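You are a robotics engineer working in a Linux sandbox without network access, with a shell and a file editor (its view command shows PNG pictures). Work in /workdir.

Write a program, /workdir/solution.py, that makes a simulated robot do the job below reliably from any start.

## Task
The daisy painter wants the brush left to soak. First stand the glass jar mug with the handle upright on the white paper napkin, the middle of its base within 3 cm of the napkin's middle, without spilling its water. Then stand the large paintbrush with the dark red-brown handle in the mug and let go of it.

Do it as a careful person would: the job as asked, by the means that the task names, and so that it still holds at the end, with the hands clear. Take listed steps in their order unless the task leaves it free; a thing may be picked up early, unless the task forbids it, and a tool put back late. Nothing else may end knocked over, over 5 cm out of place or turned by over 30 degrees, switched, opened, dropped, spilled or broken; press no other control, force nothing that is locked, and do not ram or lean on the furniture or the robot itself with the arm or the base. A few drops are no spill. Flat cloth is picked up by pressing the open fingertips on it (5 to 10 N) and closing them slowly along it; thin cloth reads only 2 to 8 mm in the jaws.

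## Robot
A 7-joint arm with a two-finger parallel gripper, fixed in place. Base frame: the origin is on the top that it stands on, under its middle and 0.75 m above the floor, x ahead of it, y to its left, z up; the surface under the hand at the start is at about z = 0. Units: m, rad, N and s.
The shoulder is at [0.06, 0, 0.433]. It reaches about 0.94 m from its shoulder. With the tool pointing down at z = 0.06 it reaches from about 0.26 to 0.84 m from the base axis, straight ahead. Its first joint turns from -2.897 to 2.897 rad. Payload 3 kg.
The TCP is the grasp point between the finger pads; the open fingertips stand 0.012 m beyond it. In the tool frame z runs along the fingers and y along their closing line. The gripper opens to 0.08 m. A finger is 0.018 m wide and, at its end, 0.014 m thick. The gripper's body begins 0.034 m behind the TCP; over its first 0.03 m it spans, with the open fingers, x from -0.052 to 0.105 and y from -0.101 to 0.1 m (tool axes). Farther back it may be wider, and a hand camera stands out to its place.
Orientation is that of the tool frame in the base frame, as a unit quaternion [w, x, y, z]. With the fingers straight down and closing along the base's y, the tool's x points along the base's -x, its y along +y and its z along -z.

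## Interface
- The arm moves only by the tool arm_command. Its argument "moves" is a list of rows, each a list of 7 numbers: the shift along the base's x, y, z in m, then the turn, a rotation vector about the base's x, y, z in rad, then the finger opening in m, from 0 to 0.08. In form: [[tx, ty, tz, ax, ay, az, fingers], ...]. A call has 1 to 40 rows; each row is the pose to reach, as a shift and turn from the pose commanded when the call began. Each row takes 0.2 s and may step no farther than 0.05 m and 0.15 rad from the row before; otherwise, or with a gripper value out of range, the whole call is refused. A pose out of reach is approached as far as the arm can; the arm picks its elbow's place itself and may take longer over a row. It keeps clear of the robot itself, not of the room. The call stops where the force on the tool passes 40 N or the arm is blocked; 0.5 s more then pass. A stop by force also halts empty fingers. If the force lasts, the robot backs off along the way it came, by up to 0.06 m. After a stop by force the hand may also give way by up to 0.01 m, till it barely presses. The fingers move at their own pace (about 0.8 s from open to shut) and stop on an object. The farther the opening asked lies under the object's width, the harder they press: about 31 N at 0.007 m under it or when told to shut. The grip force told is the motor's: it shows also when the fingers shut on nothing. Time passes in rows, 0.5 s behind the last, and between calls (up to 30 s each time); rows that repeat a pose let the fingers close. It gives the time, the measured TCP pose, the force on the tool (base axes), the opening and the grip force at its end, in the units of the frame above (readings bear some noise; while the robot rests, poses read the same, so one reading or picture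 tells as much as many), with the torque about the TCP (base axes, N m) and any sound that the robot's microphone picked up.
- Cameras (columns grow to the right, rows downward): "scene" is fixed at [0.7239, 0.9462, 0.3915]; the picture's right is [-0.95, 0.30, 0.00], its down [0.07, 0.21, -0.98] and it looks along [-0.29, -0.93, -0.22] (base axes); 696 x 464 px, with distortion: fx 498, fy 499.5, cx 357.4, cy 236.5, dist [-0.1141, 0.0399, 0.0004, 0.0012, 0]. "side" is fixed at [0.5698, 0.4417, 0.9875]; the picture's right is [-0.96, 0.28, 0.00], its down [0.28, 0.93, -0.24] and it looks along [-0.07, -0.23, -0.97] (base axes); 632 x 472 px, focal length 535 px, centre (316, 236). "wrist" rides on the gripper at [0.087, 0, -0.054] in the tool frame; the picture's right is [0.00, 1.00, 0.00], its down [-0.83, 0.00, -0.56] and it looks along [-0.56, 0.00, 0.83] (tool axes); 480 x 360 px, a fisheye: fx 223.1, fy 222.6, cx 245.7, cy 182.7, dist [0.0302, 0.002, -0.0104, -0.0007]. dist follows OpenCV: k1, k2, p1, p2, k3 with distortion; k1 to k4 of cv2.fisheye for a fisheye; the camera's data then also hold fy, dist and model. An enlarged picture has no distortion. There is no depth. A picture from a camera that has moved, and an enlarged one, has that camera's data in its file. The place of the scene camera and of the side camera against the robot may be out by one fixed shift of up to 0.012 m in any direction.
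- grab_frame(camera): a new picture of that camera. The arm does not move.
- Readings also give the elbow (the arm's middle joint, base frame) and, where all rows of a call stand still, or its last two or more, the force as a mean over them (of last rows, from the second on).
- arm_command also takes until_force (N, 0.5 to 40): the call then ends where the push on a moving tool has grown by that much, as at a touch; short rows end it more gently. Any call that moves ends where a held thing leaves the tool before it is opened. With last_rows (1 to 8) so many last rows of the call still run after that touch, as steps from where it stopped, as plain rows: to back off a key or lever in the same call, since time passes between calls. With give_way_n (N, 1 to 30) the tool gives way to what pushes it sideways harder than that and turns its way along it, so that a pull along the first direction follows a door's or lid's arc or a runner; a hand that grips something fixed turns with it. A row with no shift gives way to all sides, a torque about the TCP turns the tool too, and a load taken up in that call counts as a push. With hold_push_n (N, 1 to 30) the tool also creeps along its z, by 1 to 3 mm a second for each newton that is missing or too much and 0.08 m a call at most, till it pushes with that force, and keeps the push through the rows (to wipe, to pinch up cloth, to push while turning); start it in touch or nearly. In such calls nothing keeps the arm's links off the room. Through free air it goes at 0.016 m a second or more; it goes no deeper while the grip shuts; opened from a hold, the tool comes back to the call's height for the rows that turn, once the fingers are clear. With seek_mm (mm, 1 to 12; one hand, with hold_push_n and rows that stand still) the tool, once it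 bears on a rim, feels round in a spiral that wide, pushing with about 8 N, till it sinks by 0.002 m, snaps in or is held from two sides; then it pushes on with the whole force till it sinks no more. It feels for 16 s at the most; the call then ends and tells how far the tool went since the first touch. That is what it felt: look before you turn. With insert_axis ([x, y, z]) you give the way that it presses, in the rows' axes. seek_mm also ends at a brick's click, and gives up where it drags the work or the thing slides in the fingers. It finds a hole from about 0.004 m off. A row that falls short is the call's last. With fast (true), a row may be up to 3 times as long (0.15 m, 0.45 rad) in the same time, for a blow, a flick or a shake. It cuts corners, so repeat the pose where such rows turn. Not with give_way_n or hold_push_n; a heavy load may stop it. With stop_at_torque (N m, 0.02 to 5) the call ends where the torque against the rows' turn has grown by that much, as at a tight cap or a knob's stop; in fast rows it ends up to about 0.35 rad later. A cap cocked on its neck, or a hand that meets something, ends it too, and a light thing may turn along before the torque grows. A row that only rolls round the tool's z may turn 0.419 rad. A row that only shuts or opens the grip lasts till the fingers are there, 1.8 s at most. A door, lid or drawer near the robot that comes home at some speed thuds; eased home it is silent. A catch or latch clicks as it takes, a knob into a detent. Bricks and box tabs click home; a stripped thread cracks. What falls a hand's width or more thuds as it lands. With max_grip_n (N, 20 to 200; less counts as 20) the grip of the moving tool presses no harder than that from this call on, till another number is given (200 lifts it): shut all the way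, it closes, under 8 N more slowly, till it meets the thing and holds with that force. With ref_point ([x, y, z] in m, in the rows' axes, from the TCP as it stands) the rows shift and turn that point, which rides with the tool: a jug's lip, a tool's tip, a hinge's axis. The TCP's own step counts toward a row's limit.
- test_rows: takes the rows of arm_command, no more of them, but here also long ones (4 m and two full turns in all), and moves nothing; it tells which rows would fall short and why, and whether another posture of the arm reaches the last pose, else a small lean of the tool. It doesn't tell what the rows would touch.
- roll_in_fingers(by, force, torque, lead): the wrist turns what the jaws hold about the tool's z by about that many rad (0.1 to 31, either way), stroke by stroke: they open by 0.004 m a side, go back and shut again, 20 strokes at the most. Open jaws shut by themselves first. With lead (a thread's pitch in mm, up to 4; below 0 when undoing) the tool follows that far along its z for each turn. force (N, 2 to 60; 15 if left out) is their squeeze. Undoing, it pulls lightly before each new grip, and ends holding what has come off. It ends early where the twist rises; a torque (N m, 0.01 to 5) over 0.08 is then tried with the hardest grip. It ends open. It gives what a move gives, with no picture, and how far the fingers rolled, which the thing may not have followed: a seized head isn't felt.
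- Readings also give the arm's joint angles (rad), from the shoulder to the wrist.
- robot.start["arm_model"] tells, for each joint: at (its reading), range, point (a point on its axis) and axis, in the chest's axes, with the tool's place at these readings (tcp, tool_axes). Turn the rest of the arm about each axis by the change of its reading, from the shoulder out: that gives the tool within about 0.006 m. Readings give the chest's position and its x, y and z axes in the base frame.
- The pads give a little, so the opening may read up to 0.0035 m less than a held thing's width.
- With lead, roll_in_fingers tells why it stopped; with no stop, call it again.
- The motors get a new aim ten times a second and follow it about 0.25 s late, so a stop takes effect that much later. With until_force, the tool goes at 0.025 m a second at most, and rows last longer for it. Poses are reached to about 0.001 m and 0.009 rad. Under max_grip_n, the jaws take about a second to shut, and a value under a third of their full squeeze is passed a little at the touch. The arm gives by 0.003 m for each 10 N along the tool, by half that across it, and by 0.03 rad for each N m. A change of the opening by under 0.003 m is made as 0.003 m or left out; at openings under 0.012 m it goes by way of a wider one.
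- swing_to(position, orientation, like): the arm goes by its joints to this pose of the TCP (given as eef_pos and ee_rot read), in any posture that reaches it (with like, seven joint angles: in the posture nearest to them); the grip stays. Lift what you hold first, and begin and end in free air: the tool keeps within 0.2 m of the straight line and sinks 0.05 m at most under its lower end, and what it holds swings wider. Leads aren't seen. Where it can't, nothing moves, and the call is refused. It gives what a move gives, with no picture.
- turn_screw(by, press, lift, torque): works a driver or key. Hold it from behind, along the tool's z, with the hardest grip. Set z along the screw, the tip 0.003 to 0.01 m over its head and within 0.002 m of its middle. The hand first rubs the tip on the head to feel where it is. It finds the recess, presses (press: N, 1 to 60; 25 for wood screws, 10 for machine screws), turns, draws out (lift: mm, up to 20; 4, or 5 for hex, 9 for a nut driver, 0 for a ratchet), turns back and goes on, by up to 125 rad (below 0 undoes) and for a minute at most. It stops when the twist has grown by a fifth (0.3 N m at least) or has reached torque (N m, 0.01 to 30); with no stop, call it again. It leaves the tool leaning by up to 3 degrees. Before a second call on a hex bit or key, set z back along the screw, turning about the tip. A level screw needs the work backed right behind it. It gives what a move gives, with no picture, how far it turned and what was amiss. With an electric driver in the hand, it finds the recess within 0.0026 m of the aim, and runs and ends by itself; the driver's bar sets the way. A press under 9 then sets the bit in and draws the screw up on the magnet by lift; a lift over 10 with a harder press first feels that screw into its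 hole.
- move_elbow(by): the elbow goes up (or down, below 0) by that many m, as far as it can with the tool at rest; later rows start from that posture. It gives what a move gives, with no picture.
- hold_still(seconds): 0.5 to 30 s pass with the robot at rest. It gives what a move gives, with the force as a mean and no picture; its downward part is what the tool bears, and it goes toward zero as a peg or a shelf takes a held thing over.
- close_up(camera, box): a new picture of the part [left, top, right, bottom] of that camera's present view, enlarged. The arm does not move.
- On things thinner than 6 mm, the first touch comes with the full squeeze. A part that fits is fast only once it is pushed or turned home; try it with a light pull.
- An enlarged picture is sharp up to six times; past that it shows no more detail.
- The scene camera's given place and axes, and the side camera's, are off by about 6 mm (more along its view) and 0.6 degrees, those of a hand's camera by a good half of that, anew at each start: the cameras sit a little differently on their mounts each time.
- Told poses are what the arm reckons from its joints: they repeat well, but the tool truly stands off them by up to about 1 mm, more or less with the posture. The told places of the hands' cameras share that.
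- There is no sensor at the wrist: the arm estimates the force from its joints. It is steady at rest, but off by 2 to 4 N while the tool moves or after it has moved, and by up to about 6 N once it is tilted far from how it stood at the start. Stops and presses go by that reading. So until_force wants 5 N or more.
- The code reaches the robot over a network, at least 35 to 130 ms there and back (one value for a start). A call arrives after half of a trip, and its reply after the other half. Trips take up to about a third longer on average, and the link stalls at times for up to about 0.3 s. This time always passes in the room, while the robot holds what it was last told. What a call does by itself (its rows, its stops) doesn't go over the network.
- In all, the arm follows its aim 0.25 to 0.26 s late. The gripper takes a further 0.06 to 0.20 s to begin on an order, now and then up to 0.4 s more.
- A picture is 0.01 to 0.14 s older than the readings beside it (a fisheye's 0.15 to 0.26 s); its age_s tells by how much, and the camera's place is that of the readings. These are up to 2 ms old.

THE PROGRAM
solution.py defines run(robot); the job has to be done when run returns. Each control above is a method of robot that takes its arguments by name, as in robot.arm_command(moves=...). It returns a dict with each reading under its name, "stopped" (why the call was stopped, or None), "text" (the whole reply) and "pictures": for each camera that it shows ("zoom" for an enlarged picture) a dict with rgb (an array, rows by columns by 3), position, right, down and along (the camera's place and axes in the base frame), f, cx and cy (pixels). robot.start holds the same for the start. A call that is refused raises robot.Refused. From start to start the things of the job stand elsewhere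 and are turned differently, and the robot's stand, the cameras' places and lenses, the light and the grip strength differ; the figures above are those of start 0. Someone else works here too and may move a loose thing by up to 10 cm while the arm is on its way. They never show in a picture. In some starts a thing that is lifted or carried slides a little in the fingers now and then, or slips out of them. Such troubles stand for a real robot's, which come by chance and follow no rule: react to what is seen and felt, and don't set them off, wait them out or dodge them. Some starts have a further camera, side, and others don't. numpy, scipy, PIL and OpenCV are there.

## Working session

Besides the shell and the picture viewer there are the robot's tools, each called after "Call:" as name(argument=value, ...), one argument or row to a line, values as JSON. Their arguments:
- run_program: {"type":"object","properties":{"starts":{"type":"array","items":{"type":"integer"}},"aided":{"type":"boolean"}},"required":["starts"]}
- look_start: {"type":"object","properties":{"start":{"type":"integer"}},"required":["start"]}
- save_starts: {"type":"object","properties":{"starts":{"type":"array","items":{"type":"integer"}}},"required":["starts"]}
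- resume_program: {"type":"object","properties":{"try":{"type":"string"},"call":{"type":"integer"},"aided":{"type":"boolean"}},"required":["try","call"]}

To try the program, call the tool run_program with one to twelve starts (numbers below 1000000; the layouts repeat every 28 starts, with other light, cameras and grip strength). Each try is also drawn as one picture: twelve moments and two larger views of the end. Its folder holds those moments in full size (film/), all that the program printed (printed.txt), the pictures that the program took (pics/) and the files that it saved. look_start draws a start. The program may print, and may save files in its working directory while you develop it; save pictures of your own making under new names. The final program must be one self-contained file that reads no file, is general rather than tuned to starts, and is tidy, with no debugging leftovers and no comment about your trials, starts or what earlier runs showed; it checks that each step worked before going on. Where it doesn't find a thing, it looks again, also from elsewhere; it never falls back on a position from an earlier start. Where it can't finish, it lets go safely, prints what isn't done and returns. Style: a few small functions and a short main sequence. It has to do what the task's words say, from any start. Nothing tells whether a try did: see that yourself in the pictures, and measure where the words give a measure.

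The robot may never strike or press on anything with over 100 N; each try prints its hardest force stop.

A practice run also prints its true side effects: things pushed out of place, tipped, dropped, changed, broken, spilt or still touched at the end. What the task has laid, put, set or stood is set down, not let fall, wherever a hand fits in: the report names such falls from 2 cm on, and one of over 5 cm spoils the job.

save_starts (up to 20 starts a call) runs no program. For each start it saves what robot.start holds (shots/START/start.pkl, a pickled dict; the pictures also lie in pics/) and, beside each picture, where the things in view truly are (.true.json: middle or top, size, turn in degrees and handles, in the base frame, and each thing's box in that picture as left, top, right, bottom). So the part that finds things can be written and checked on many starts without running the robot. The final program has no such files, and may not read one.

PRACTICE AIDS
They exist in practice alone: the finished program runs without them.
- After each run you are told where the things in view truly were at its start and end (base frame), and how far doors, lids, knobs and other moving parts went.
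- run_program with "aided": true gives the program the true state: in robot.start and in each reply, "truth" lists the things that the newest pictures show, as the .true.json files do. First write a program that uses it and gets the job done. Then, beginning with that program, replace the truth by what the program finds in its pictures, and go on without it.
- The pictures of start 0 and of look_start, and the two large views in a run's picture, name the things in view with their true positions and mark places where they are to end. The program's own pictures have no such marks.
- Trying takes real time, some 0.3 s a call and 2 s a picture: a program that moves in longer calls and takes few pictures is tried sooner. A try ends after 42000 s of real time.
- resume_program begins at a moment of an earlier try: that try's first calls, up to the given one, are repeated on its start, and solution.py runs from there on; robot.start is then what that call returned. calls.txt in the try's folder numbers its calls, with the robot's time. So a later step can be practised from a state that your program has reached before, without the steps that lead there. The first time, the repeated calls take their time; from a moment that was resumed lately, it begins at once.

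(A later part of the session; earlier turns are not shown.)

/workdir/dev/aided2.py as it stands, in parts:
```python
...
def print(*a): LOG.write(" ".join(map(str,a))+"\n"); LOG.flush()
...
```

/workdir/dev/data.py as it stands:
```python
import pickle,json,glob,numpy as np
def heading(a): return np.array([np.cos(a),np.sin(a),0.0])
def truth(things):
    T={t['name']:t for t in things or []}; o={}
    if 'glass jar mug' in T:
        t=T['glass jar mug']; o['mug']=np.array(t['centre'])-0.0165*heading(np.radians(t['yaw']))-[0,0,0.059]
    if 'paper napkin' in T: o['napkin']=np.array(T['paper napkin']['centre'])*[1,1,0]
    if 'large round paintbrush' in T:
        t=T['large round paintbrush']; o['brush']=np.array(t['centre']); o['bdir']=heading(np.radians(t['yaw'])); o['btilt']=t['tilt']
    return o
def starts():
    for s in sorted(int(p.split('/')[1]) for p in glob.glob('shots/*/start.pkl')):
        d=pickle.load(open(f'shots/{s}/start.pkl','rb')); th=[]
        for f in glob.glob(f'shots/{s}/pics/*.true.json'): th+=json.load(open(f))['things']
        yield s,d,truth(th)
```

Call:
run_program(
  starts=[15,16,17,36],
  aided=true,
)

```text
start 15: the program ran to its end; ended at 140 s after 77 calls; force stops 1, the hardest at 40 N; side effects: none; picture: runs/011_start15/film.png
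truly, at the start (base frame, m): glass jar mug middle [0.548, 0.055, 0.059], turned 0.0 degrees; paper napkin middle [0.387, 0.405, 0.003], its own corners [[0.345, 0.357, 0.0], [0.346, 0.357, 0.001], [0.35, 0.36, 0.015], [0.345, 0.365, 0.012]], 24% lying open; large round paintbrush middle [0.546, 0.186, 0.005], turned 178.0 degrees; red ochre paint pan middle [0.501, 0.244, 0.007], turned 90.0 degrees; burnt sienna paint pan middle [0.522, 0.244, 0.007], turned 89.0 degrees; emerald paint pan middle [0.501, 0.26, 0.007], turned 90.0 degrees; long sponge strip middle [0.48, 0.27, 0.007]; raw sienna paint pan middle [0.542, 0.244, 0.007], turned 89.0 degrees; pan tray middle [0.522, 0.252, 0.007], turned 90.0 degrees; viridian paint pan middle [0.522, 0.26, 0.007], turned 90.0 degrees; daisy painting middle [0.345, 0.27, 0.011], its own corners [[0.244, 0.194, 0.011], [0.45, 0.2, 0.011], [0.445, 0.346, 0.011], [0.24, 0.339, 0.011]], 100% lying open; deep violet paint pan middle [0.501, 0.282, 0.007], turned 1.0 degrees; deep green paint pan middle [0.542, 0.26, 0.007], turned 90.0 degrees; raw umber paint pan middle [0.565, 0.244, 0.007], turned 90.0 degrees; violet paint pan middle [0.517, 0.282, 0.007], turned 0.0 degrees; sketchbook middle [0.347, 0.27, 0.007], turned 2.0 degrees
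truly, at the end (base frame, m): glass jar mug middle [0.407, 0.408, 0.063], turned 0.0 degrees; paper napkin middle [0.389, 0.402, 0.003], its own corners [[0.348, 0.354, 0.0], [0.348, 0.356, 0.003], [0.353, 0.356, 0.018], [0.35, 0.361, 0.017]], 24% lying open; large round paintbrush middle [0.407, 0.407, 0.111], turned -179.0 degrees; phone middle [0.235, 0.405, 0.005], turned 2.0 degrees; daisy painting middle [0.345, 0.27, 0.011], its own corners [[0.244, 0.194, 0.011], [0.45, 0.2, 0.011], [0.445, 0.346, 0.011], [0.24, 0.339, 0.011]], 100% lying open; sketchbook middle [0.347, 0.27, 0.007], turned 2.0 degrees; short sponge piece middle [0.48, 0.313, 0.007]; desk fan plug middle [0.23, 0.708, 0.13], turned 0.0 degrees; white paint pan middle [0.501, 0.323, 0.007], turned 0.0 degrees; scarlet paint pan middle [0.501, 0.302, 0.007], turned 0.0 degrees; long sponge strip middle [0.48, 0.27, 0.007]; flesh tint paint pan middle [0.517, 0.323, 0.007], turned 1.0 degrees; pan tray middle [0.509, 0.302, 0.007], turned 0.0 degrees; deep violet paint pan middle [0.501, 0.282, 0.007], turned 1.0 degrees; bright red paint pan middle [0.517, 0.302, 0.007], turned 0.0 degrees; lemon yellow paint pan middle [0.539, 0.323, 0.007], turned 0.0 degrees
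truly, parts that move: desk fan vanes turns from 0 (shut) to 180 (open) degrees: 0 at the start, 0 to 0 on the way, 0 at the end; desk fan speed dial turns from 0 (shut) to 120 (open) degrees: 0 at the start, 0 to 0 on the way, 0 at the end; paint box lid turns from 0 (shut) to 180 (open) degrees: 180 at the start, 180 to 180 on the way, 180 at the end

start 16: the program ran to its end; ended at 316 s after 175 calls; force stops 2, the hardest at 66 N; side effects: lamp was pushed out of place; napkin was pushed out of place; picture: runs/011_start16/film.png
truly, at the start (base frame, m): glass jar mug middle [0.249, 0.281, 0.059], turned -135.0 degrees; paper napkin middle [0.613, 0.041, 0.003], its own corners [[0.61, 0.104, 0.0], [0.609, 0.104, 0.001], [0.609, 0.099, 0.015], [0.615, 0.099, 0.012]], 24% lying open; large round paintbrush middle [0.347, 0.084, 0.005], turned 43.0 degrees; red ochre paint pan middle [0.419, 0.074, 0.007], turned -45.0 degrees; burnt sienna paint pan middle [0.405, 0.06, 0.007], turned -46.0 degrees; raw sienna paint pan middle [0.39, 0.045, 0.007], turned -46.0 degrees; emerald paint pan middle [0.431, 0.062, 0.007], turned -45.0 degrees; pan tray middle [0.41, 0.054, 0.007], turned -45.0 degrees
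truly, at the end (base frame, m): glass jar mug middle [0.733, -0.043, 0.062], turned -141.0 degrees; paper napkin middle [0.745, -0.046, 0.003], its own corners [[0.761, 0.016, 0.001], [0.761, 0.015, 0.001], [0.758, 0.014, 0.002], [0.762, 0.01, 0.006]], 24% lying open; large round paintbrush middle [0.816, -0.062, 0.005], turned -77.0 degrees
truly, parts that move: paint box lid turns from 0 (shut) to 180 (open) degrees: 180 at the start, 180 to 180 on the way, 180 at the end; desk fan vanes turns from 0 (shut) to 180 (open) degrees: 0 at the start, 0 to 0 on the way, 0 at the end; water mister trigger turns from 0 (shut) to 20 (open) degrees: -0 at the start, -0 to -0 on the way, -0 at the end
Not done: the brush was not found

start 17: the program ran to its end; ended at 149 s after 78 calls; force stops 0; side effects: none; picture: runs/011_start17/film.png
truly, at the start (base frame, m): glass jar mug middle [0.39, -0.053, 0.059], turned 0.0 degrees; paper napkin middle [0.387, 0.405, 0.003], its own corners [[0.345, 0.357, 0.0], [0.346, 0.357, 0.001], [0.35, 0.36, 0.015], [0.345, 0.365, 0.012]], 24% lying open; large round paintbrush middle [0.546, 0.186, 0.005], turned 178.0 degrees; daisy painting middle [0.345, 0.27, 0.011], its own corners [[0.244, 0.194, 0.011], [0.45, 0.2, 0.011], [0.445, 0.346, 0.011], [0.24, 0.339, 0.011]], 100% lying open; sketchbook middle [0.347, 0.27, 0.007], turned 2.0 degrees; phone middle [0.235, 0.405, 0.005], turned 2.0 degrees; short sponge piece middle [0.48, 0.313, 0.007]; white paint pan middle [0.501, 0.323, 0.007], turned 0.0 degrees; scarlet paint pan middle [0.501, 0.302, 0.007], turned 0.0 degrees; long sponge strip middle [0.48, 0.27, 0.007]; flesh tint paint pan middle [0.517, 0.323, 0.007], turned 1.0 degrees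; deep violet paint pan middle [0.501, 0.282, 0.007], turned 1.0 degrees; pan tray middle [0.509, 0.302, 0.007], turned 0.0 degrees; bright red paint pan middle [0.517, 0.302, 0.007], turned 0.0 degrees; emerald paint pan middle [0.501, 0.26, 0.007], turned 90.0 degrees; violet paint pan middle [0.517, 0.282, 0.007], turned 0.0 degrees
truly, at the end (base frame, m): glass jar mug middle [0.407, 0.404, 0.062], turned 0.0 degrees; paper napkin middle [0.388, 0.404, 0.003], its own corners [[0.344, 0.358, 0.0], [0.345, 0.36, 0.002], [0.35, 0.36, 0.016], [0.347, 0.365, 0.015]], 24% lying open; large round paintbrush middle [0.408, 0.402, 0.11], turned -179.0 degrees; phone middle [0.235, 0.405, 0.005], turned 2.0 degrees; daisy painting middle [0.345, 0.27, 0.011], its own corners [[0.244, 0.194, 0.011], [0.45, 0.2, 0.011], [0.445, 0.346, 0.011], [0.24, 0.339, 0.011]], 100% lying open; sketchbook middle [0.347, 0.27, 0.007], turned 2.0 degrees; short sponge piece middle [0.48, 0.313, 0.007]; white paint pan middle [0.501, 0.323, 0.007], turned 0.0 degrees; desk fan plug middle [0.23, 0.708, 0.13], turned 0.0 degrees; scarlet paint pan middle [0.501, 0.302, 0.007], turned 0.0 degrees; long sponge strip middle [0.48, 0.27, 0.007]; flesh tint paint pan middle [0.517, 0.323, 0.007], turned 1.0 degrees; pan tray middle [0.509, 0.302, 0.007], turned 0.0 degrees; deep violet paint pan middle [0.501, 0.282, 0.007], turned 1.0 degrees; bright red paint pan middle [0.517, 0.302, 0.007], turned 0.0 degrees; lemon yellow paint pan middle [0.539, 0.323, 0.007], turned 0.0 degrees
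truly, parts that move: desk fan vanes turns from 0 (shut) to 180 (open) degrees: 0 at the start, 0 to 0 on the way, 0 at the end; desk fan speed dial turns from 0 (shut) to 120 (open) degrees: 0 at the start, 0 to 0 on the way, 0 at the end; paint box lid turns from 0 (shut) to 180 (open) degrees: 180 at the start, 180 to 180 on the way, 180 at the end

start 36: the program ran to its end; ended at 168 s after 93 calls; force stops 0; side effects: none; picture: runs/011_start36/film.png
truly, at the start (base frame, m): glass jar mug middle [0.351, 0.376, 0.059], turned 45.0 degrees; paper napkin middle [0.023, 0.596, 0.003], its own corners [[0.027, 0.532, 0.0], [0.027, 0.532, 0.001], [0.028, 0.537, 0.015], [0.022, 0.538, 0.012]], 24% lying open; large round paintbrush middle [0.29, 0.553, 0.005], turned -137.0 degrees; red ochre paint pan middle [0.217, 0.563, 0.007], turned 135.0 degrees; burnt sienna paint pan middle [0.232, 0.577, 0.007], turned 134.0 degrees; emerald paint pan middle [0.206, 0.574, 0.007], turned 135.0 degrees; long sponge strip middle [0.184, 0.566, 0.007]; daisy painting middle [0.088, 0.47, 0.011], its own corners [[0.071, 0.345, 0.011], [0.212, 0.495, 0.011], [0.105, 0.595, 0.011], [-0.035, 0.445, 0.011]], 100% lying open; pan tray middle [0.226, 0.583, 0.007], turned 135.0 degrees; raw sienna paint pan middle [0.246, 0.591, 0.007], turned 134.0 degrees; viridian paint pan middle [0.22, 0.588, 0.007], turned 135.0 degrees; sketchbook middle [0.09, 0.472, 0.007], turned 47.0 degrees; deep violet paint pan middle [0.19, 0.589, 0.007], turned 46.0 degrees; deep green paint pan middle [0.235, 0.603, 0.007], turned 135.0 degrees; raw umber paint pan middle [0.262, 0.607, 0.007], turned 135.0 degrees; violet paint pan middle [0.202, 0.601, 0.007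], turned 45.0 degrees
truly, at the end (base frame, m): glass jar mug middle [0.036, 0.608, 0.062], turned 45.0 degrees; paper napkin middle [0.024, 0.596, 0.003], its own corners [[0.026, 0.532, 0.0], [0.025, 0.534, 0.002], [0.029, 0.538, 0.017], [0.023, 0.539, 0.015]], 24% lying open; large round paintbrush middle [0.038, 0.607, 0.11], turned -137.0 degrees; phone middle [-0.084, 0.488, 0.005], turned 47.0 degrees; daisy painting middle [0.088, 0.47, 0.011], its own corners [[0.071, 0.345, 0.011], [0.212, 0.495, 0.011], [0.105, 0.595, 0.011], [-0.035, 0.445, 0.011]], 100% lying open; sketchbook middle [0.09, 0.472, 0.007], turned 47.0 degrees; short sponge piece middle [0.153, 0.597, 0.007]; desk fan plug middle [-0.303, 0.699, 0.13], turned 45.0 degrees; white paint pan middle [0.162, 0.618, 0.007], turned 45.0 degrees; scarlet paint pan middle [0.176, 0.603, 0.007], turned 45.0 degrees; long sponge strip middle [0.184, 0.566, 0.007]; flesh tint paint pan middle [0.173, 0.629, 0.007], turned 46.0 degrees; pan tray middle [0.182, 0.609, 0.007], turned 45.0 degrees; deep violet paint pan middle [0.19, 0.589, 0.007], turned 46.0 degrees; bright red paint pan middle [0.188, 0.615, 0.007], turned 45.0 degrees; lemon yellow paint pan middle [0.188, 0.644, 0.007], turned 45.0 degrees
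truly, parts that move: desk fan vanes turns from 0 (shut) to 180 (open) degrees: 0 at the start, 0 to 0 on the way, 0 at the end; paint box lid turns from 0 (shut) to 180 (open) degrees: 180 at the start, 180 to 180 on the way, 180 at the end
```

```bash
cd /workdir && grep -n -B4 -A3 -i "force on\|40 N\|passed\|blocked" runs/011_start15/trace.txt | cut -c1-230 | head -30; echo ======; grep -v "fit_handle\|bare_desk" runs/011_start16/trace.txt | sed -E 's/ F \[[^]]*\]//; s/ ff [0-9.]+//; s/; the commanded.*//' | cut -c1-170 | head -135
```

```text
29-  44.0 mv n35 [0.4367, 0.2904, 0.1369] F [2.1, 0.5, -4.8] w 0.0616 ff 25.9  
30-look 6 carry_mug r mug[0.454, 0.29, 0.085]0.0 apkin[0.387, 0.405, 0.003] brush[0.546, 0.186, 0.005]178.0
31-  find_napkin -> (0.823, [0.3897, 0.4088, 0.0])
32-  48.6 mv n19 [0.3891, 0.409, 0.1366] F [0.0, 0.1, -5.3] w 0.0616 ff 26.0  
33:  50.5 mv n6 [0.3901, 0.4097, 0.1148] F [0.4, 1.7, -1.9] w 0.0616 ff 26.2 stopped in row 5: the force on the tool changed by as much as was asked; the commanded pose now lies on the row's line, as far along as the tool got 
34-  51.9 mv n2 [0.3901, 0.4091, 0.1142] F [0.6, 1.3, 0.7] w 0.0796 ff 0.1  
35-  53.3 mv n4 [0.3899, 0.4091, 0.1541] F [0.3, 0.1, 0.2] w 0.0796 ff 0.1  
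36-  54.3 mv n2 [0.39, 0.409, 0.1539] F [0.3, 0.1, 0.2] w 0.0796 ff 0.0  
--
86-look 13 hover r mug[0.407, 0.408, 0.063]0.0 apkin[0.389, 0.402, 0.003] brush[0.544, 0.16, 0.005]177.0
87-  fit_handle -> (0.880, [0.6589, 0.1535, 0.005], [-0.9977, 0.0674, 0.0])
88-  hover -> [0.5871, 0.1584, 0.0]
89-  110.5 mv n3 [0.5871, 0.1586, 0.034] F [0.1, 0.8, 1.6] w 0.0179 ff 0.1  
90:  112.3 mv n5 [0.5866, 0.1579, 0.0122] F [-0.8, 1.3, 0.1] w 0.0179 ff 0.0 stopped in row 5: the force on the tool passed its limit at 40 N (the readings are from after the stop); the commanded pose is now the measured one 
91-  113.5 mv n2 [0.5866, 0.1579, 0.0122] F [-0.8, 1.3, 0.3] w 0.0086 ff 26.0  
92-look 14 grasp_brush r mug[0.407, 0.408, 0.063]0.0 apkin[0.389, 0.402, 0.003] brush[0.544, 0.16, 0.005]176.0
93-  fit_handle -> (0.871, [0.6594, 0.1528, 0.0052], [-0.998, 0.0637, 0.0])
======
  1.2 mv n3 [0.3222, 0.2288, 0.4379] w 0.08  
  7.2 mv n27 [0.3635, 0.3203, 0.4374] w 0.08  
look 0 guesses r mug[0.249, 0.281, 0.059]-135.0 apkin[0.613, 0.041, 0.003] brush[0.347, 0.084, 0.005]43.0
  find_napkin -> (0.845, [0.6121, 0.0383, 0.0])
  10.5 mv n12 [0.6083, 0.0967, 0.4375] w 0.08  
  12.5 mv n7 [0.6079, 0.0976, 0.2577] w 0.08  
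look 1 locate r mug[0.249, 0.281, 0.059]-135.0 apkin[0.613, 0.041, 0.003] brush[0.347, 0.084, 0.005]43.0
  find_napkin -> (0.855, [0.6136, 0.0388, 0.0])
  14.6 mv n7 [0.6082, 0.0981, 0.4383] w 0.08  
  17.6 mv n12 [0.3636, 0.3199, 0.4376] w 0.08  
look 2 guesses r mug[0.249, 0.281, 0.059]-135.0 apkin[0.613, 0.041, 0.003] brush[0.347, 0.084, 0.005]43.0
  find_mug -> (0.738, [0.2558, 0.2929, 0.0])
  19.8 mv n7 [0.2104, 0.3318, 0.4377] w 0.08  
  21.8 mv n7 [0.2114, 0.3322, 0.2583] w 0.08  
look 3 locate r mug[0.249, 0.281, 0.059]-135.0 apkin[0.613, 0.041, 0.003] brush[0.347, 0.084, 0.005]43.0
  find_mug -> (0.874, [0.2612, 0.2912, 0.0])
  26.6 mv n20 [0.2616, 0.2913, 0.2598] w 0.08  
  28.1 mv n5 [0.261, 0.2907, 0.1545] w 0.08  
look 4 grasp_mug r mug[0.249, 0.281, 0.059]-135.0 apkin[0.613, 0.041, 0.003] brush[0.347, 0.084, 0.005]43.0
  rim_foot -> [0.2577, 0.2887, 0.003]
  29.5 mv n3 [0.2594, 0.2905, 0.1546] w 0.08  
  32.1 mv n7 [0.26, 0.2899, 0.1131] w 0.08  
  33.5 mv n2 [0.2596, 0.2903, 0.1133] w 0.0605  
  grasp_mug -> True
  35.1 mv n5 [0.2597, 0.2902, 0.1372] w 0.0605  
  43.7 mv n40 [0.4935, 0.136, 0.1359] w 0.0603  
  45.9 mv n8 [0.5121, 0.1116, 0.1379] w 0.0603  
look 5 carry_mug r mug[0.502, 0.102, 0.076]-137.0 apkin[0.613, 0.041, 0.003] brush[0.347, 0.084, 0.005]43.0
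  find_napkin -> (0.839, [0.6141, 0.0394, 0.0])
  50.4 mv n19 [0.6142, 0.0397, 0.1367] w 0.0603  
  52.1 mv n6 [0.6146, 0.0401, 0.1203] w 0.0603 stopped in row 4: the force on the tool changed by as much as was asked
  53.2 mv n4 [0.6144, 0.04, 0.1203] w 0.0603 stopped in row 2: the force on the tool changed by as much as was asked
  54.4 mv n2 [0.6144, 0.0399, 0.1203] w 0.08  
  55.6 mv n3 [0.6146, 0.0395, 0.1607] w 0.08  
  56.7 mv n2 [0.6146, 0.0394, 0.1605] w 0.08  
  58.3 mv n5 [0.6142, 0.0393, 0.2602] w 0.08  
  61.1 mv n11 [0.6108, 0.0985, 0.26] w 0.08  
look 6 locate r mug[0.604, 0.03, 0.059]-137.0 apkin[0.675, -0.012, 0.007] brush[0.347, 0.084, 0.005]43.0
  find_mug -> (0.852, [0.616, 0.0403, 0.0])
  stands_on_paper -> False
  63.2 mv n7 [0.6165, 0.0404, 0.2599] w 0.08  
  64.8 mv n5 [0.6159, 0.0405, 0.1545] w 0.08  
look 7 grasp_mug r mug[0.604, 0.03, 0.059]-137.0 apkin[0.675, -0.012, 0.007] brush[0.347, 0.084, 0.005]43.0
  rim_foot -> [0.616, 0.0253, 0.012]
  grasp_mug -> False
  66.6 mv n5 [0.6158, 0.0399, 0.2607] w 0.08  
  68.6 mv n7 [0.612, 0.0999, 0.2595] w 0.08  
look 8 locate r mug[0.604, 0.03, 0.059]-137.0 apkin[0.675, -0.012, 0.007] brush[0.347, 0.084, 0.005]43.0
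  find_mug -> (0.856, [0.616, 0.0402, 0.0])
  stands_on_paper -> False
  70.7 mv n7 [0.6164, 0.0402, 0.2607] w 0.08  
  72.3 mv n5 [0.6162, 0.0404, 0.1546] w 0.08  
look 9 grasp_mug r mug[0.604, 0.03, 0.059]-137.0 apkin[0.675, -0.012, 0.007] brush[0.347, 0.084, 0.005]43.0
  rim_foot -> [0.6165, 0.0257, 0.012]
  grasp_mug -> False
  74.1 mv n5 [0.6161, 0.0402, 0.2595] w 0.08  
  76.2 mv n7 [0.6123, 0.099, 0.2603] w 0.08  
look 10 locate r mug[0.604, 0.03, 0.059]-137.0 apkin[0.675, -0.012, 0.007] brush[0.347, 0.084, 0.005]43.0
  find_mug -> (0.861, [0.6158, 0.0396, 0.0])
  stands_on_paper -> False
  78.3 mv n7 [0.6157, 0.0401, 0.2604] w 0.08  
  79.9 mv n5 [0.6158, 0.039, 0.1549] w 0.08  
look 11 grasp_mug r mug[0.604, 0.03, 0.059]-137.0 apkin[0.675, -0.012, 0.007] brush[0.347, 0.084, 0.005]43.0
  rim_foot -> [0.6158, 0.0256, 0.012]
  grasp_mug -> False
  81.7 mv n5 [0.6159, 0.0398, 0.2604] w 0.08  
  83.7 mv n7 [0.6122, 0.0984, 0.26] w 0.08  
look 12 locate r mug[0.604, 0.03, 0.059]-137.0 apkin[0.675, -0.012, 0.007] brush[0.347, 0.084, 0.005]43.0
  find_mug -> (0.853, [0.6149, 0.0409, 0.0])
  stands_on_paper -> False
  85.9 mv n7 [0.6152, 0.0412, 0.2601] w 0.08  
  87.5 mv n5 [0.6143, 0.0406, 0.1546] w 0.08  
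look 13 grasp_mug r mug[0.604, 0.03, 0.059]-137.0 apkin[0.675, -0.012, 0.007] brush[0.347, 0.084, 0.005]43.0
  rim_foot -> [0.6179, 0.0334, 0.006]
  88.9 mv n3 [0.6167, 0.0378, 0.1545] w 0.08  
  91.2 mv n6 [0.6166, 0.0366, 0.1161] w 0.08  
  92.6 mv n2 [0.6161, 0.0365, 0.116] w 0.0612  
  grasp_mug -> True
  94.2 mv n5 [0.6164, 0.0368, 0.1375] w 0.0612  
  98.5 mv n18 [0.4894, 0.0314, 0.1363] w 0.0607  
look 14 carry_mug r mug[0.477, 0.026, 0.078]-139.0 apkin[0.675, -0.012, 0.007] brush[0.347, 0.084, 0.005]43.0
  find_napkin -> (0.790, [0.6797, -0.0133, 0.0])
  104.6 mv n27 [0.6794, -0.0132, 0.137] w 0.0607  
  106.4 mv n6 [0.6795, -0.0133, 0.1184] w 0.0607 stopped in row 4: the force on the tool changed by as much as was asked
  107.5 mv n4 [0.6799, -0.0138, 0.1178] w 0.0607 stopped in row 2: the force on the tool changed by as much as was asked
  108.9 mv n2 [0.6793, -0.0132, 0.1179] w 0.0798  
  110.3 mv n4 [0.6794, -0.0135, 0.1578] w 0.0798  
  111.3 mv n2 [0.6794, -0.0133, 0.1576] w 0.0798  
  112.9 mv n5 [0.6794, -0.0133, 0.2604] w 0.0798  
  114.9 mv n7 [0.6807, 0.0462, 0.2598] w 0.0798  
look 15 locate r mug[0.667, -0.021, 0.06]-139.0 apkin[0.745, -0.045, 0.007] brush[0.347, 0.084, 0.005]43.0
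  find_mug -> (0.824, [0.6785, -0.0099, 0.0])
  stands_on_paper -> False
  117.1 mv n7 [0.679, -0.0097, 0.2604] w 0.0798  
  118.7 mv n5 [0.6782, -0.0102, 0.1543] w 0.0798  
look 16 grasp_mug r mug[0.667, -0.021, 0.06]-139.0 apkin[0.745, -0.045, 0.007] brush[0.347, 0.084, 0.005]43.0
  rim_foot -> [0.6785, -0.0194, 0.0]
  120.2 mv n3 [0.6788, -0.0149, 0.1547] w 0.0798  
  122.8 mv n7 [0.6784, -0.0144, 0.1099] w 0.0798  
  124.2 mv n2 [0.6785, -0.0143, 0.1107] w 0.0614  
  grasp_mug -> True
  126.0 mv n6 [0.6783, -0.0145, 0.1361] w 0.0614  
  130.2 mv n18 [0.5549, -0.0109, 0.1371] w 0.0614  
look 17 carry_mug r mug[0.543, -0.017, 0.086]-140.0 apkin[0.745, -0.046, 0.007] brush[0.347, 0.084, 0.005]43.0
  find_napkin -> (0.741, [0.7521, -0.0442, 0.0])
  136.5 mv n28 [0.7512, -0.0435, 0.1365] w 0.0614  
  138.6 mv n6 [0.7525, -0.0441, 0.1146] w 0.0614 stopped in row 5: the force on the tool changed by as much as was asked
  139.8 mv n2 [0.7517, -0.0444, 0.1131] w 0.08  
  141.2 mv n4 [0.7515, -0.0447, 0.1537] w 0.08  
  142.2 mv n2 [0.7516, -0.0445, 0.1536] w 0.08  
  143.8 mv n5 [0.752, -0.044, 0.26] w 0.08  
  145.8 mv n7 [0.7554, 0.0139, 0.2599] w 0.08  
look 18 locate r mug[0.739, -0.049, 0.063]-140.0 apkin[0.745, -0.046, 0.003] brush[0.347, 0.084, 0.005]43.0
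  find_mug -> (0.945, [0.7517, -0.0378, 0.0])
  stands_on_paper -> True
  stand_mug_on_napkin -> [0.7517, -0.0378, 0.0]
  147.9 mv n7 [0.7545, 0.0149, 0.4384] w 0.08  
  150.5 mv n10 [0.4804, 0.0589, 0.4374] w 0.08  
look 19 guesses r mug[0.739, -0.049, 0.063]-140.0 apkin[0.745, -0.046, 0.003] brush[0.347, 0.084, 0.005]43.0
  find_handle -> (0.827, [0.3238, 0.0593, 0.005], [0.7431, 0.6691, 0.0])
  153.8 mv n6 [0.3536, 0.1246, 0.4367] w 0.08  
  155.8 mv n7 [0.3543, 0.1254, 0.2578] w 0.08  
look 20 locate r mug[0.739, -0.049, 0.063]-140.0 apkin[0.745, -0.046, 0.003] brush[0.347, 0.084, 0.005]43.0
  find_handle -> (0.776, [0.3237, 0.0629, 0.005], [0.7071, 0.7071, 0.0])
  brush_pose -> ([0.2629, 0.0057, 0.005], [0.7425, 0.6698, 0.0])
  158.1 mv n2 [0.3542, 0.1254, 0.2579] w 0.0184  
  161.5 mv n14 [0.3688, 0.0233, 0.2604] w 0.0184  
  163.5 mv n7 [0.3694, 0.0227, 0.0996] w 0.0184  
  165.1 mv n5 [0.2755, 0.0171, 0.0425] w 0.0184  
look 21 hover r mug[0.739, -0.049, 0.063]-140.0 apkin[0.745, -0.046, 0.003] brush[0.347, 0.084, 0.005]43.0
  hover -> [0.273, 0.0162, 0.0]
  166.6 mv n4 [0.2699, 0.0202, 0.0342] w 0.0184  
  169.2 mv n5 [0.2697, 0.0194, 0.0139] w 0.0184 stopped in row 5: the force on the tool changed by as much as was asked
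  170.4 mv n2 [0.2697, 0.0194, 0.0139] w 0.0057  
  172.1 mv n5 [0.2547, 0.0352, 0.014] w 0.0057  
```

View /workdir/runs/011_start16/film.png

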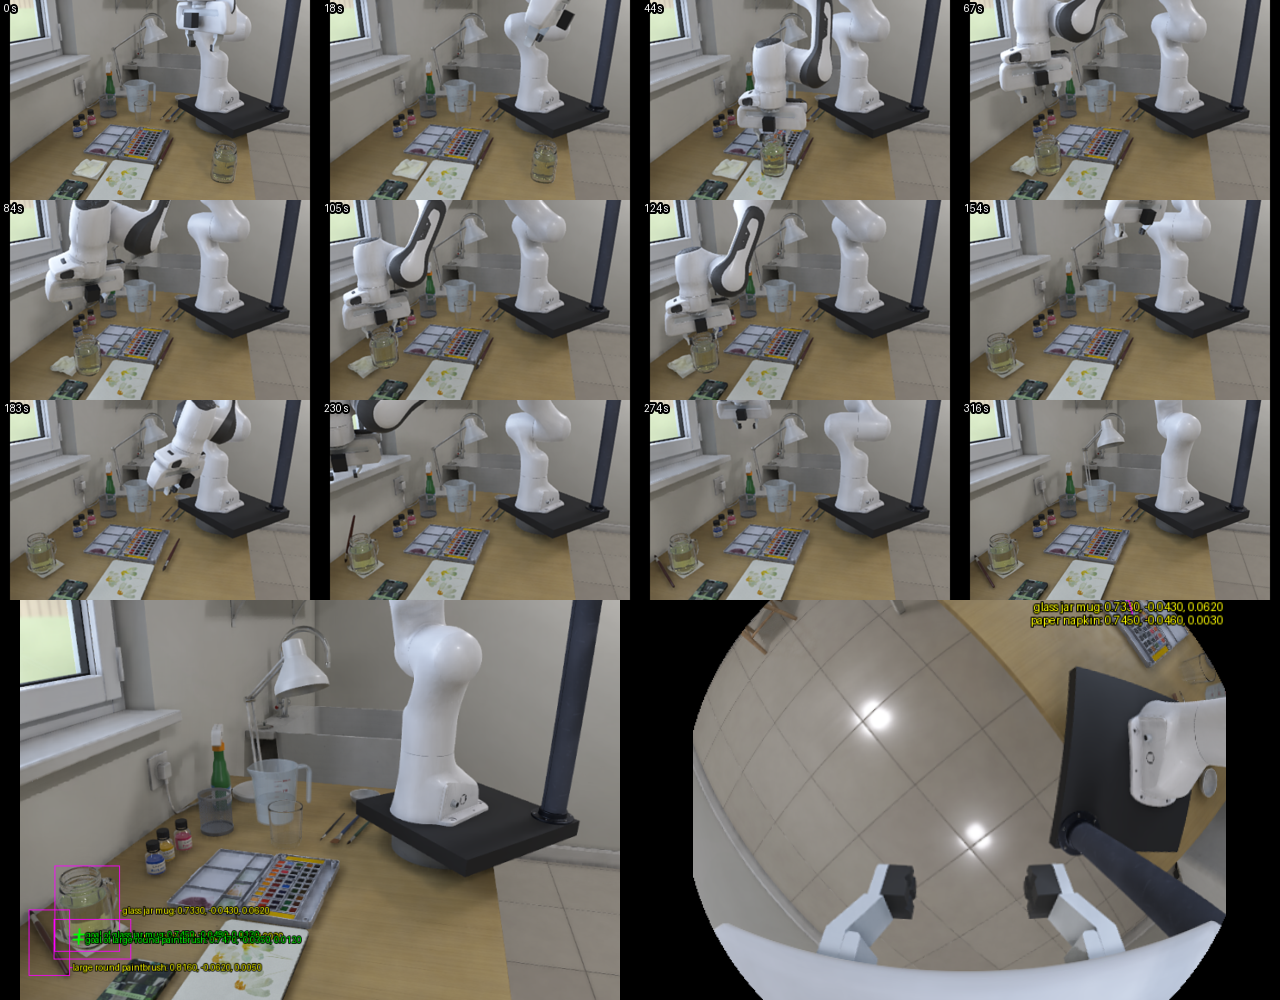

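```bash
cd /workdir && grep -v "bare_desk" runs/011_start16/trace.txt | sed -E 's/ F \[[^]]*\]//; s/ ff [0-9.]+//; s/; the commanded.*//; s/r mug.*brush/brush/' | cut -c1-150 | sed -n '158,200p'; grep -n "limit\|blocked" runs/011_start16/trace.txt | cut -c1-200; python3 - <<'E'
import sys; sys.path.insert(0,'dev')
from data import *
az=lambda p: np.arctan2(p[1],p[0])
A=np.array([[az(d['eef_pos']),np.hypot(*d['eef_pos'][:2]),d['eef_pos'][2],az(t['mug']),az(t['napkin']),az(t['brush']),az(np.cross(t['bdir'],[0,0,1.]))] for s,d,t in starts()])
np.set_printoptions(linewidth=250,precision=2,suppress=True); print(A[:28].T); print(np.abs(A[28:,0]-A[:12,0]).max())
E
```

```text
  195.2 mv n2 [0.2969, 0.0727, 0.0131] w 0.0083  
look 24 grasp_brush brush[0.33, 0.102, 0.005]42.0
  fit_handle -> (0.829, [0.2434, 0.0248, 0.0061], [0.7452, 0.6669, 0.0])
  grasp_brush -> ([0.2434, 0.0248, 0.0061], [0.7499, 0.6616, 0.0])
  197.3 mv n7 [0.2965, 0.0729, 0.0629] w 0.0085  
  198.7 mv n4 [0.3598, 0.0882, 0.0998] w 0.0085  
  200.7 mv n7 [0.3595, 0.0884, 0.2605] w 0.0085  
  205.3 mv n20 [0.8035, 0.0087, 0.2602] w 0.0083  
  207.7 mv n9 [0.8037, 0.0094, 0.3597] w 0.0083  
look 25 mug_in_place brush[0.79, 0.025, 0.317]132.0
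  find_mug -> (0.840, [0.7483, -0.0391, 0.0])
  210.7 mv n11 [0.7612, -0.0481, 0.3042] w 0.0083  
look 26 brush_in_place brush[0.772, -0.06, 0.26]-47.0
  fit_handle -> (0.003, [0.7731, -0.0635, 0.376], [-0.1034, 0.1342, -0.9855])
  217.0 mv n11 [0.7524, -0.0388, 0.171] w 0.0083  
  219.0 mv n7 [0.7671, -0.0548, 0.1658] w 0.0083  
  221.0 mv n2 [0.7671, -0.0548, 0.1656] w 0.0501  
  222.6 mv n5 [0.7142, 0.0026, 0.2138] w 0.0501  
  insert_brush -> True
  224.7 mv n7 [0.7148, 0.0028, 0.34] w 0.0501  
look 27 stand_brush_in_mug brush[0.777, -0.064, 0.1]-54.0
  handle_in_mug -> False
  227.9 mv n13 [0.6048, 0.0294, 0.3398] w 0.0501  
look 28 stand_brush_in_mug brush[0.777, -0.064, 0.1]-54.0
  handle_in_mug -> False
  stand_brush_in_mug -> False
  229.9 mv n6 [0.7544, 0.0209, 0.3398] w 0.0501  
  231.5 mv n5 [0.7553, 0.0218, 0.2585] w 0.0501  
look 29 locate brush[0.777, -0.064, 0.1]-54.0
  find_mug -> (0.705, [0.744, -0.0325, 0.0])
  stands_on_paper -> False
  233.6 mv n7 [0.7443, -0.0327, 0.2595] w 0.0501  
  235.2 mv n5 [0.7459, -0.0279, 0.1644] w 0.0501  
  grasp_mug -> False
  236.8 mv n5 [0.7435, -0.0322, 0.2509] w 0.0501  
look 30 locate brush[0.816, -0.062, 0.005]-77.0
  find_mug -> (0.706, [0.7434, -0.026, 0.0])
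  238.1 mv n3 [0.7429, -0.0324, 0.2595] w 0.0501  
  240.1 mv n7 [0.746, 0.0326, 0.2608] w 0.0501  
  241.3 mv n3 [0.7456, 0.034, 0.2573] w 0.0501  
look 31 locate brush[0.816, -0.062, 0.005]-77.0
  find_mug -> (0.948, [0.7456, -0.0338, 0.0])
  stands_on_paper -> True
231:  285.8 mv n10 [0.0738, -0.4433, 0.446] F [-0.9, 2.5, 0.1] w 0.0501 ff 0.0 stopped in row 6: the force on the tool passed its limit at 66 N (the readings are from after the stop); the commanded po
238:  293.3 mv n16 [0.1012, -0.3908, 0.449] F [-0.3, 2.9, -0.8] w 0.0501 ff 0.0 stopped in row 6: the force on the tool passed its limit at 54 N (the readings are from after the stop); the commanded p
[[-0.06  1.15 -0.1  -0.33 -0.29  0.7   1.05  0.06  1.71  0.25  0.93  0.79 -0.34  1.14 -0.15  0.28  0.62  0.83  0.41  0.07  1.35  0.08  0.93  0.09  0.05  0.44  0.02  0.88]
 [ 0.43  0.45  0.48  0.39  0.47  0.5   0.45  0.47  0.42  0.45  0.5   0.41  0.53  0.45  0.42  0.46  0.4   0.51  0.46  0.44  0.46  0.48  0.5   0.47  0.49  0.56  0.52  0.41]
 [ 0.35  0.34  0.37  0.42  0.39  0.41  0.43  0.41  0.39  0.43  0.37  0.33  0.4   0.34  0.37  0.36  0.41  0.36  0.42  0.35  0.38  0.38  0.41  0.43  0.35  0.33  0.42  0.36]
 [ 0.69  0.78  0.17  0.63  0.07  0.93  0.23  0.96  0.82  0.08  0.96 -0.12  0.09  0.82  0.94  0.1   0.84 -0.14  0.68  0.73  0.9   0.6   0.6   0.91  0.9   0.61  0.69  0.81]
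 [ 0.16  0.07  0.75  0.16  0.75  0.18  0.75  0.16  1.53  0.75  0.16  0.81  0.88  0.18  0.16  0.81  0.07  0.81  0.07  0.16  0.18  0.16  0.16  0.16  0.18  0.16  0.07  0.16]
 [ 0.36  0.24  0.3   0.35  0.3   0.42  0.3   0.36  1.09  0.3   0.36  0.33  0.36  0.42  0.36  0.33  0.24  0.33  0.24  0.36  0.42  0.36  0.36  0.36  0.42  0.35  0.24  0.36]
 [-0.82 -0.82  1.54 -0.82  1.54 -0.82  1.54 -0.82  2.32  1.54 -0.82  1.54  1.54 -0.82 -0.82  1.54 -0.82  1.54 -0.82 -0.82 -0.82 -0.82 -0.82 -0.82 -0.82 -0.82 -0.82 -0.82]]
1.3487947924027046
```

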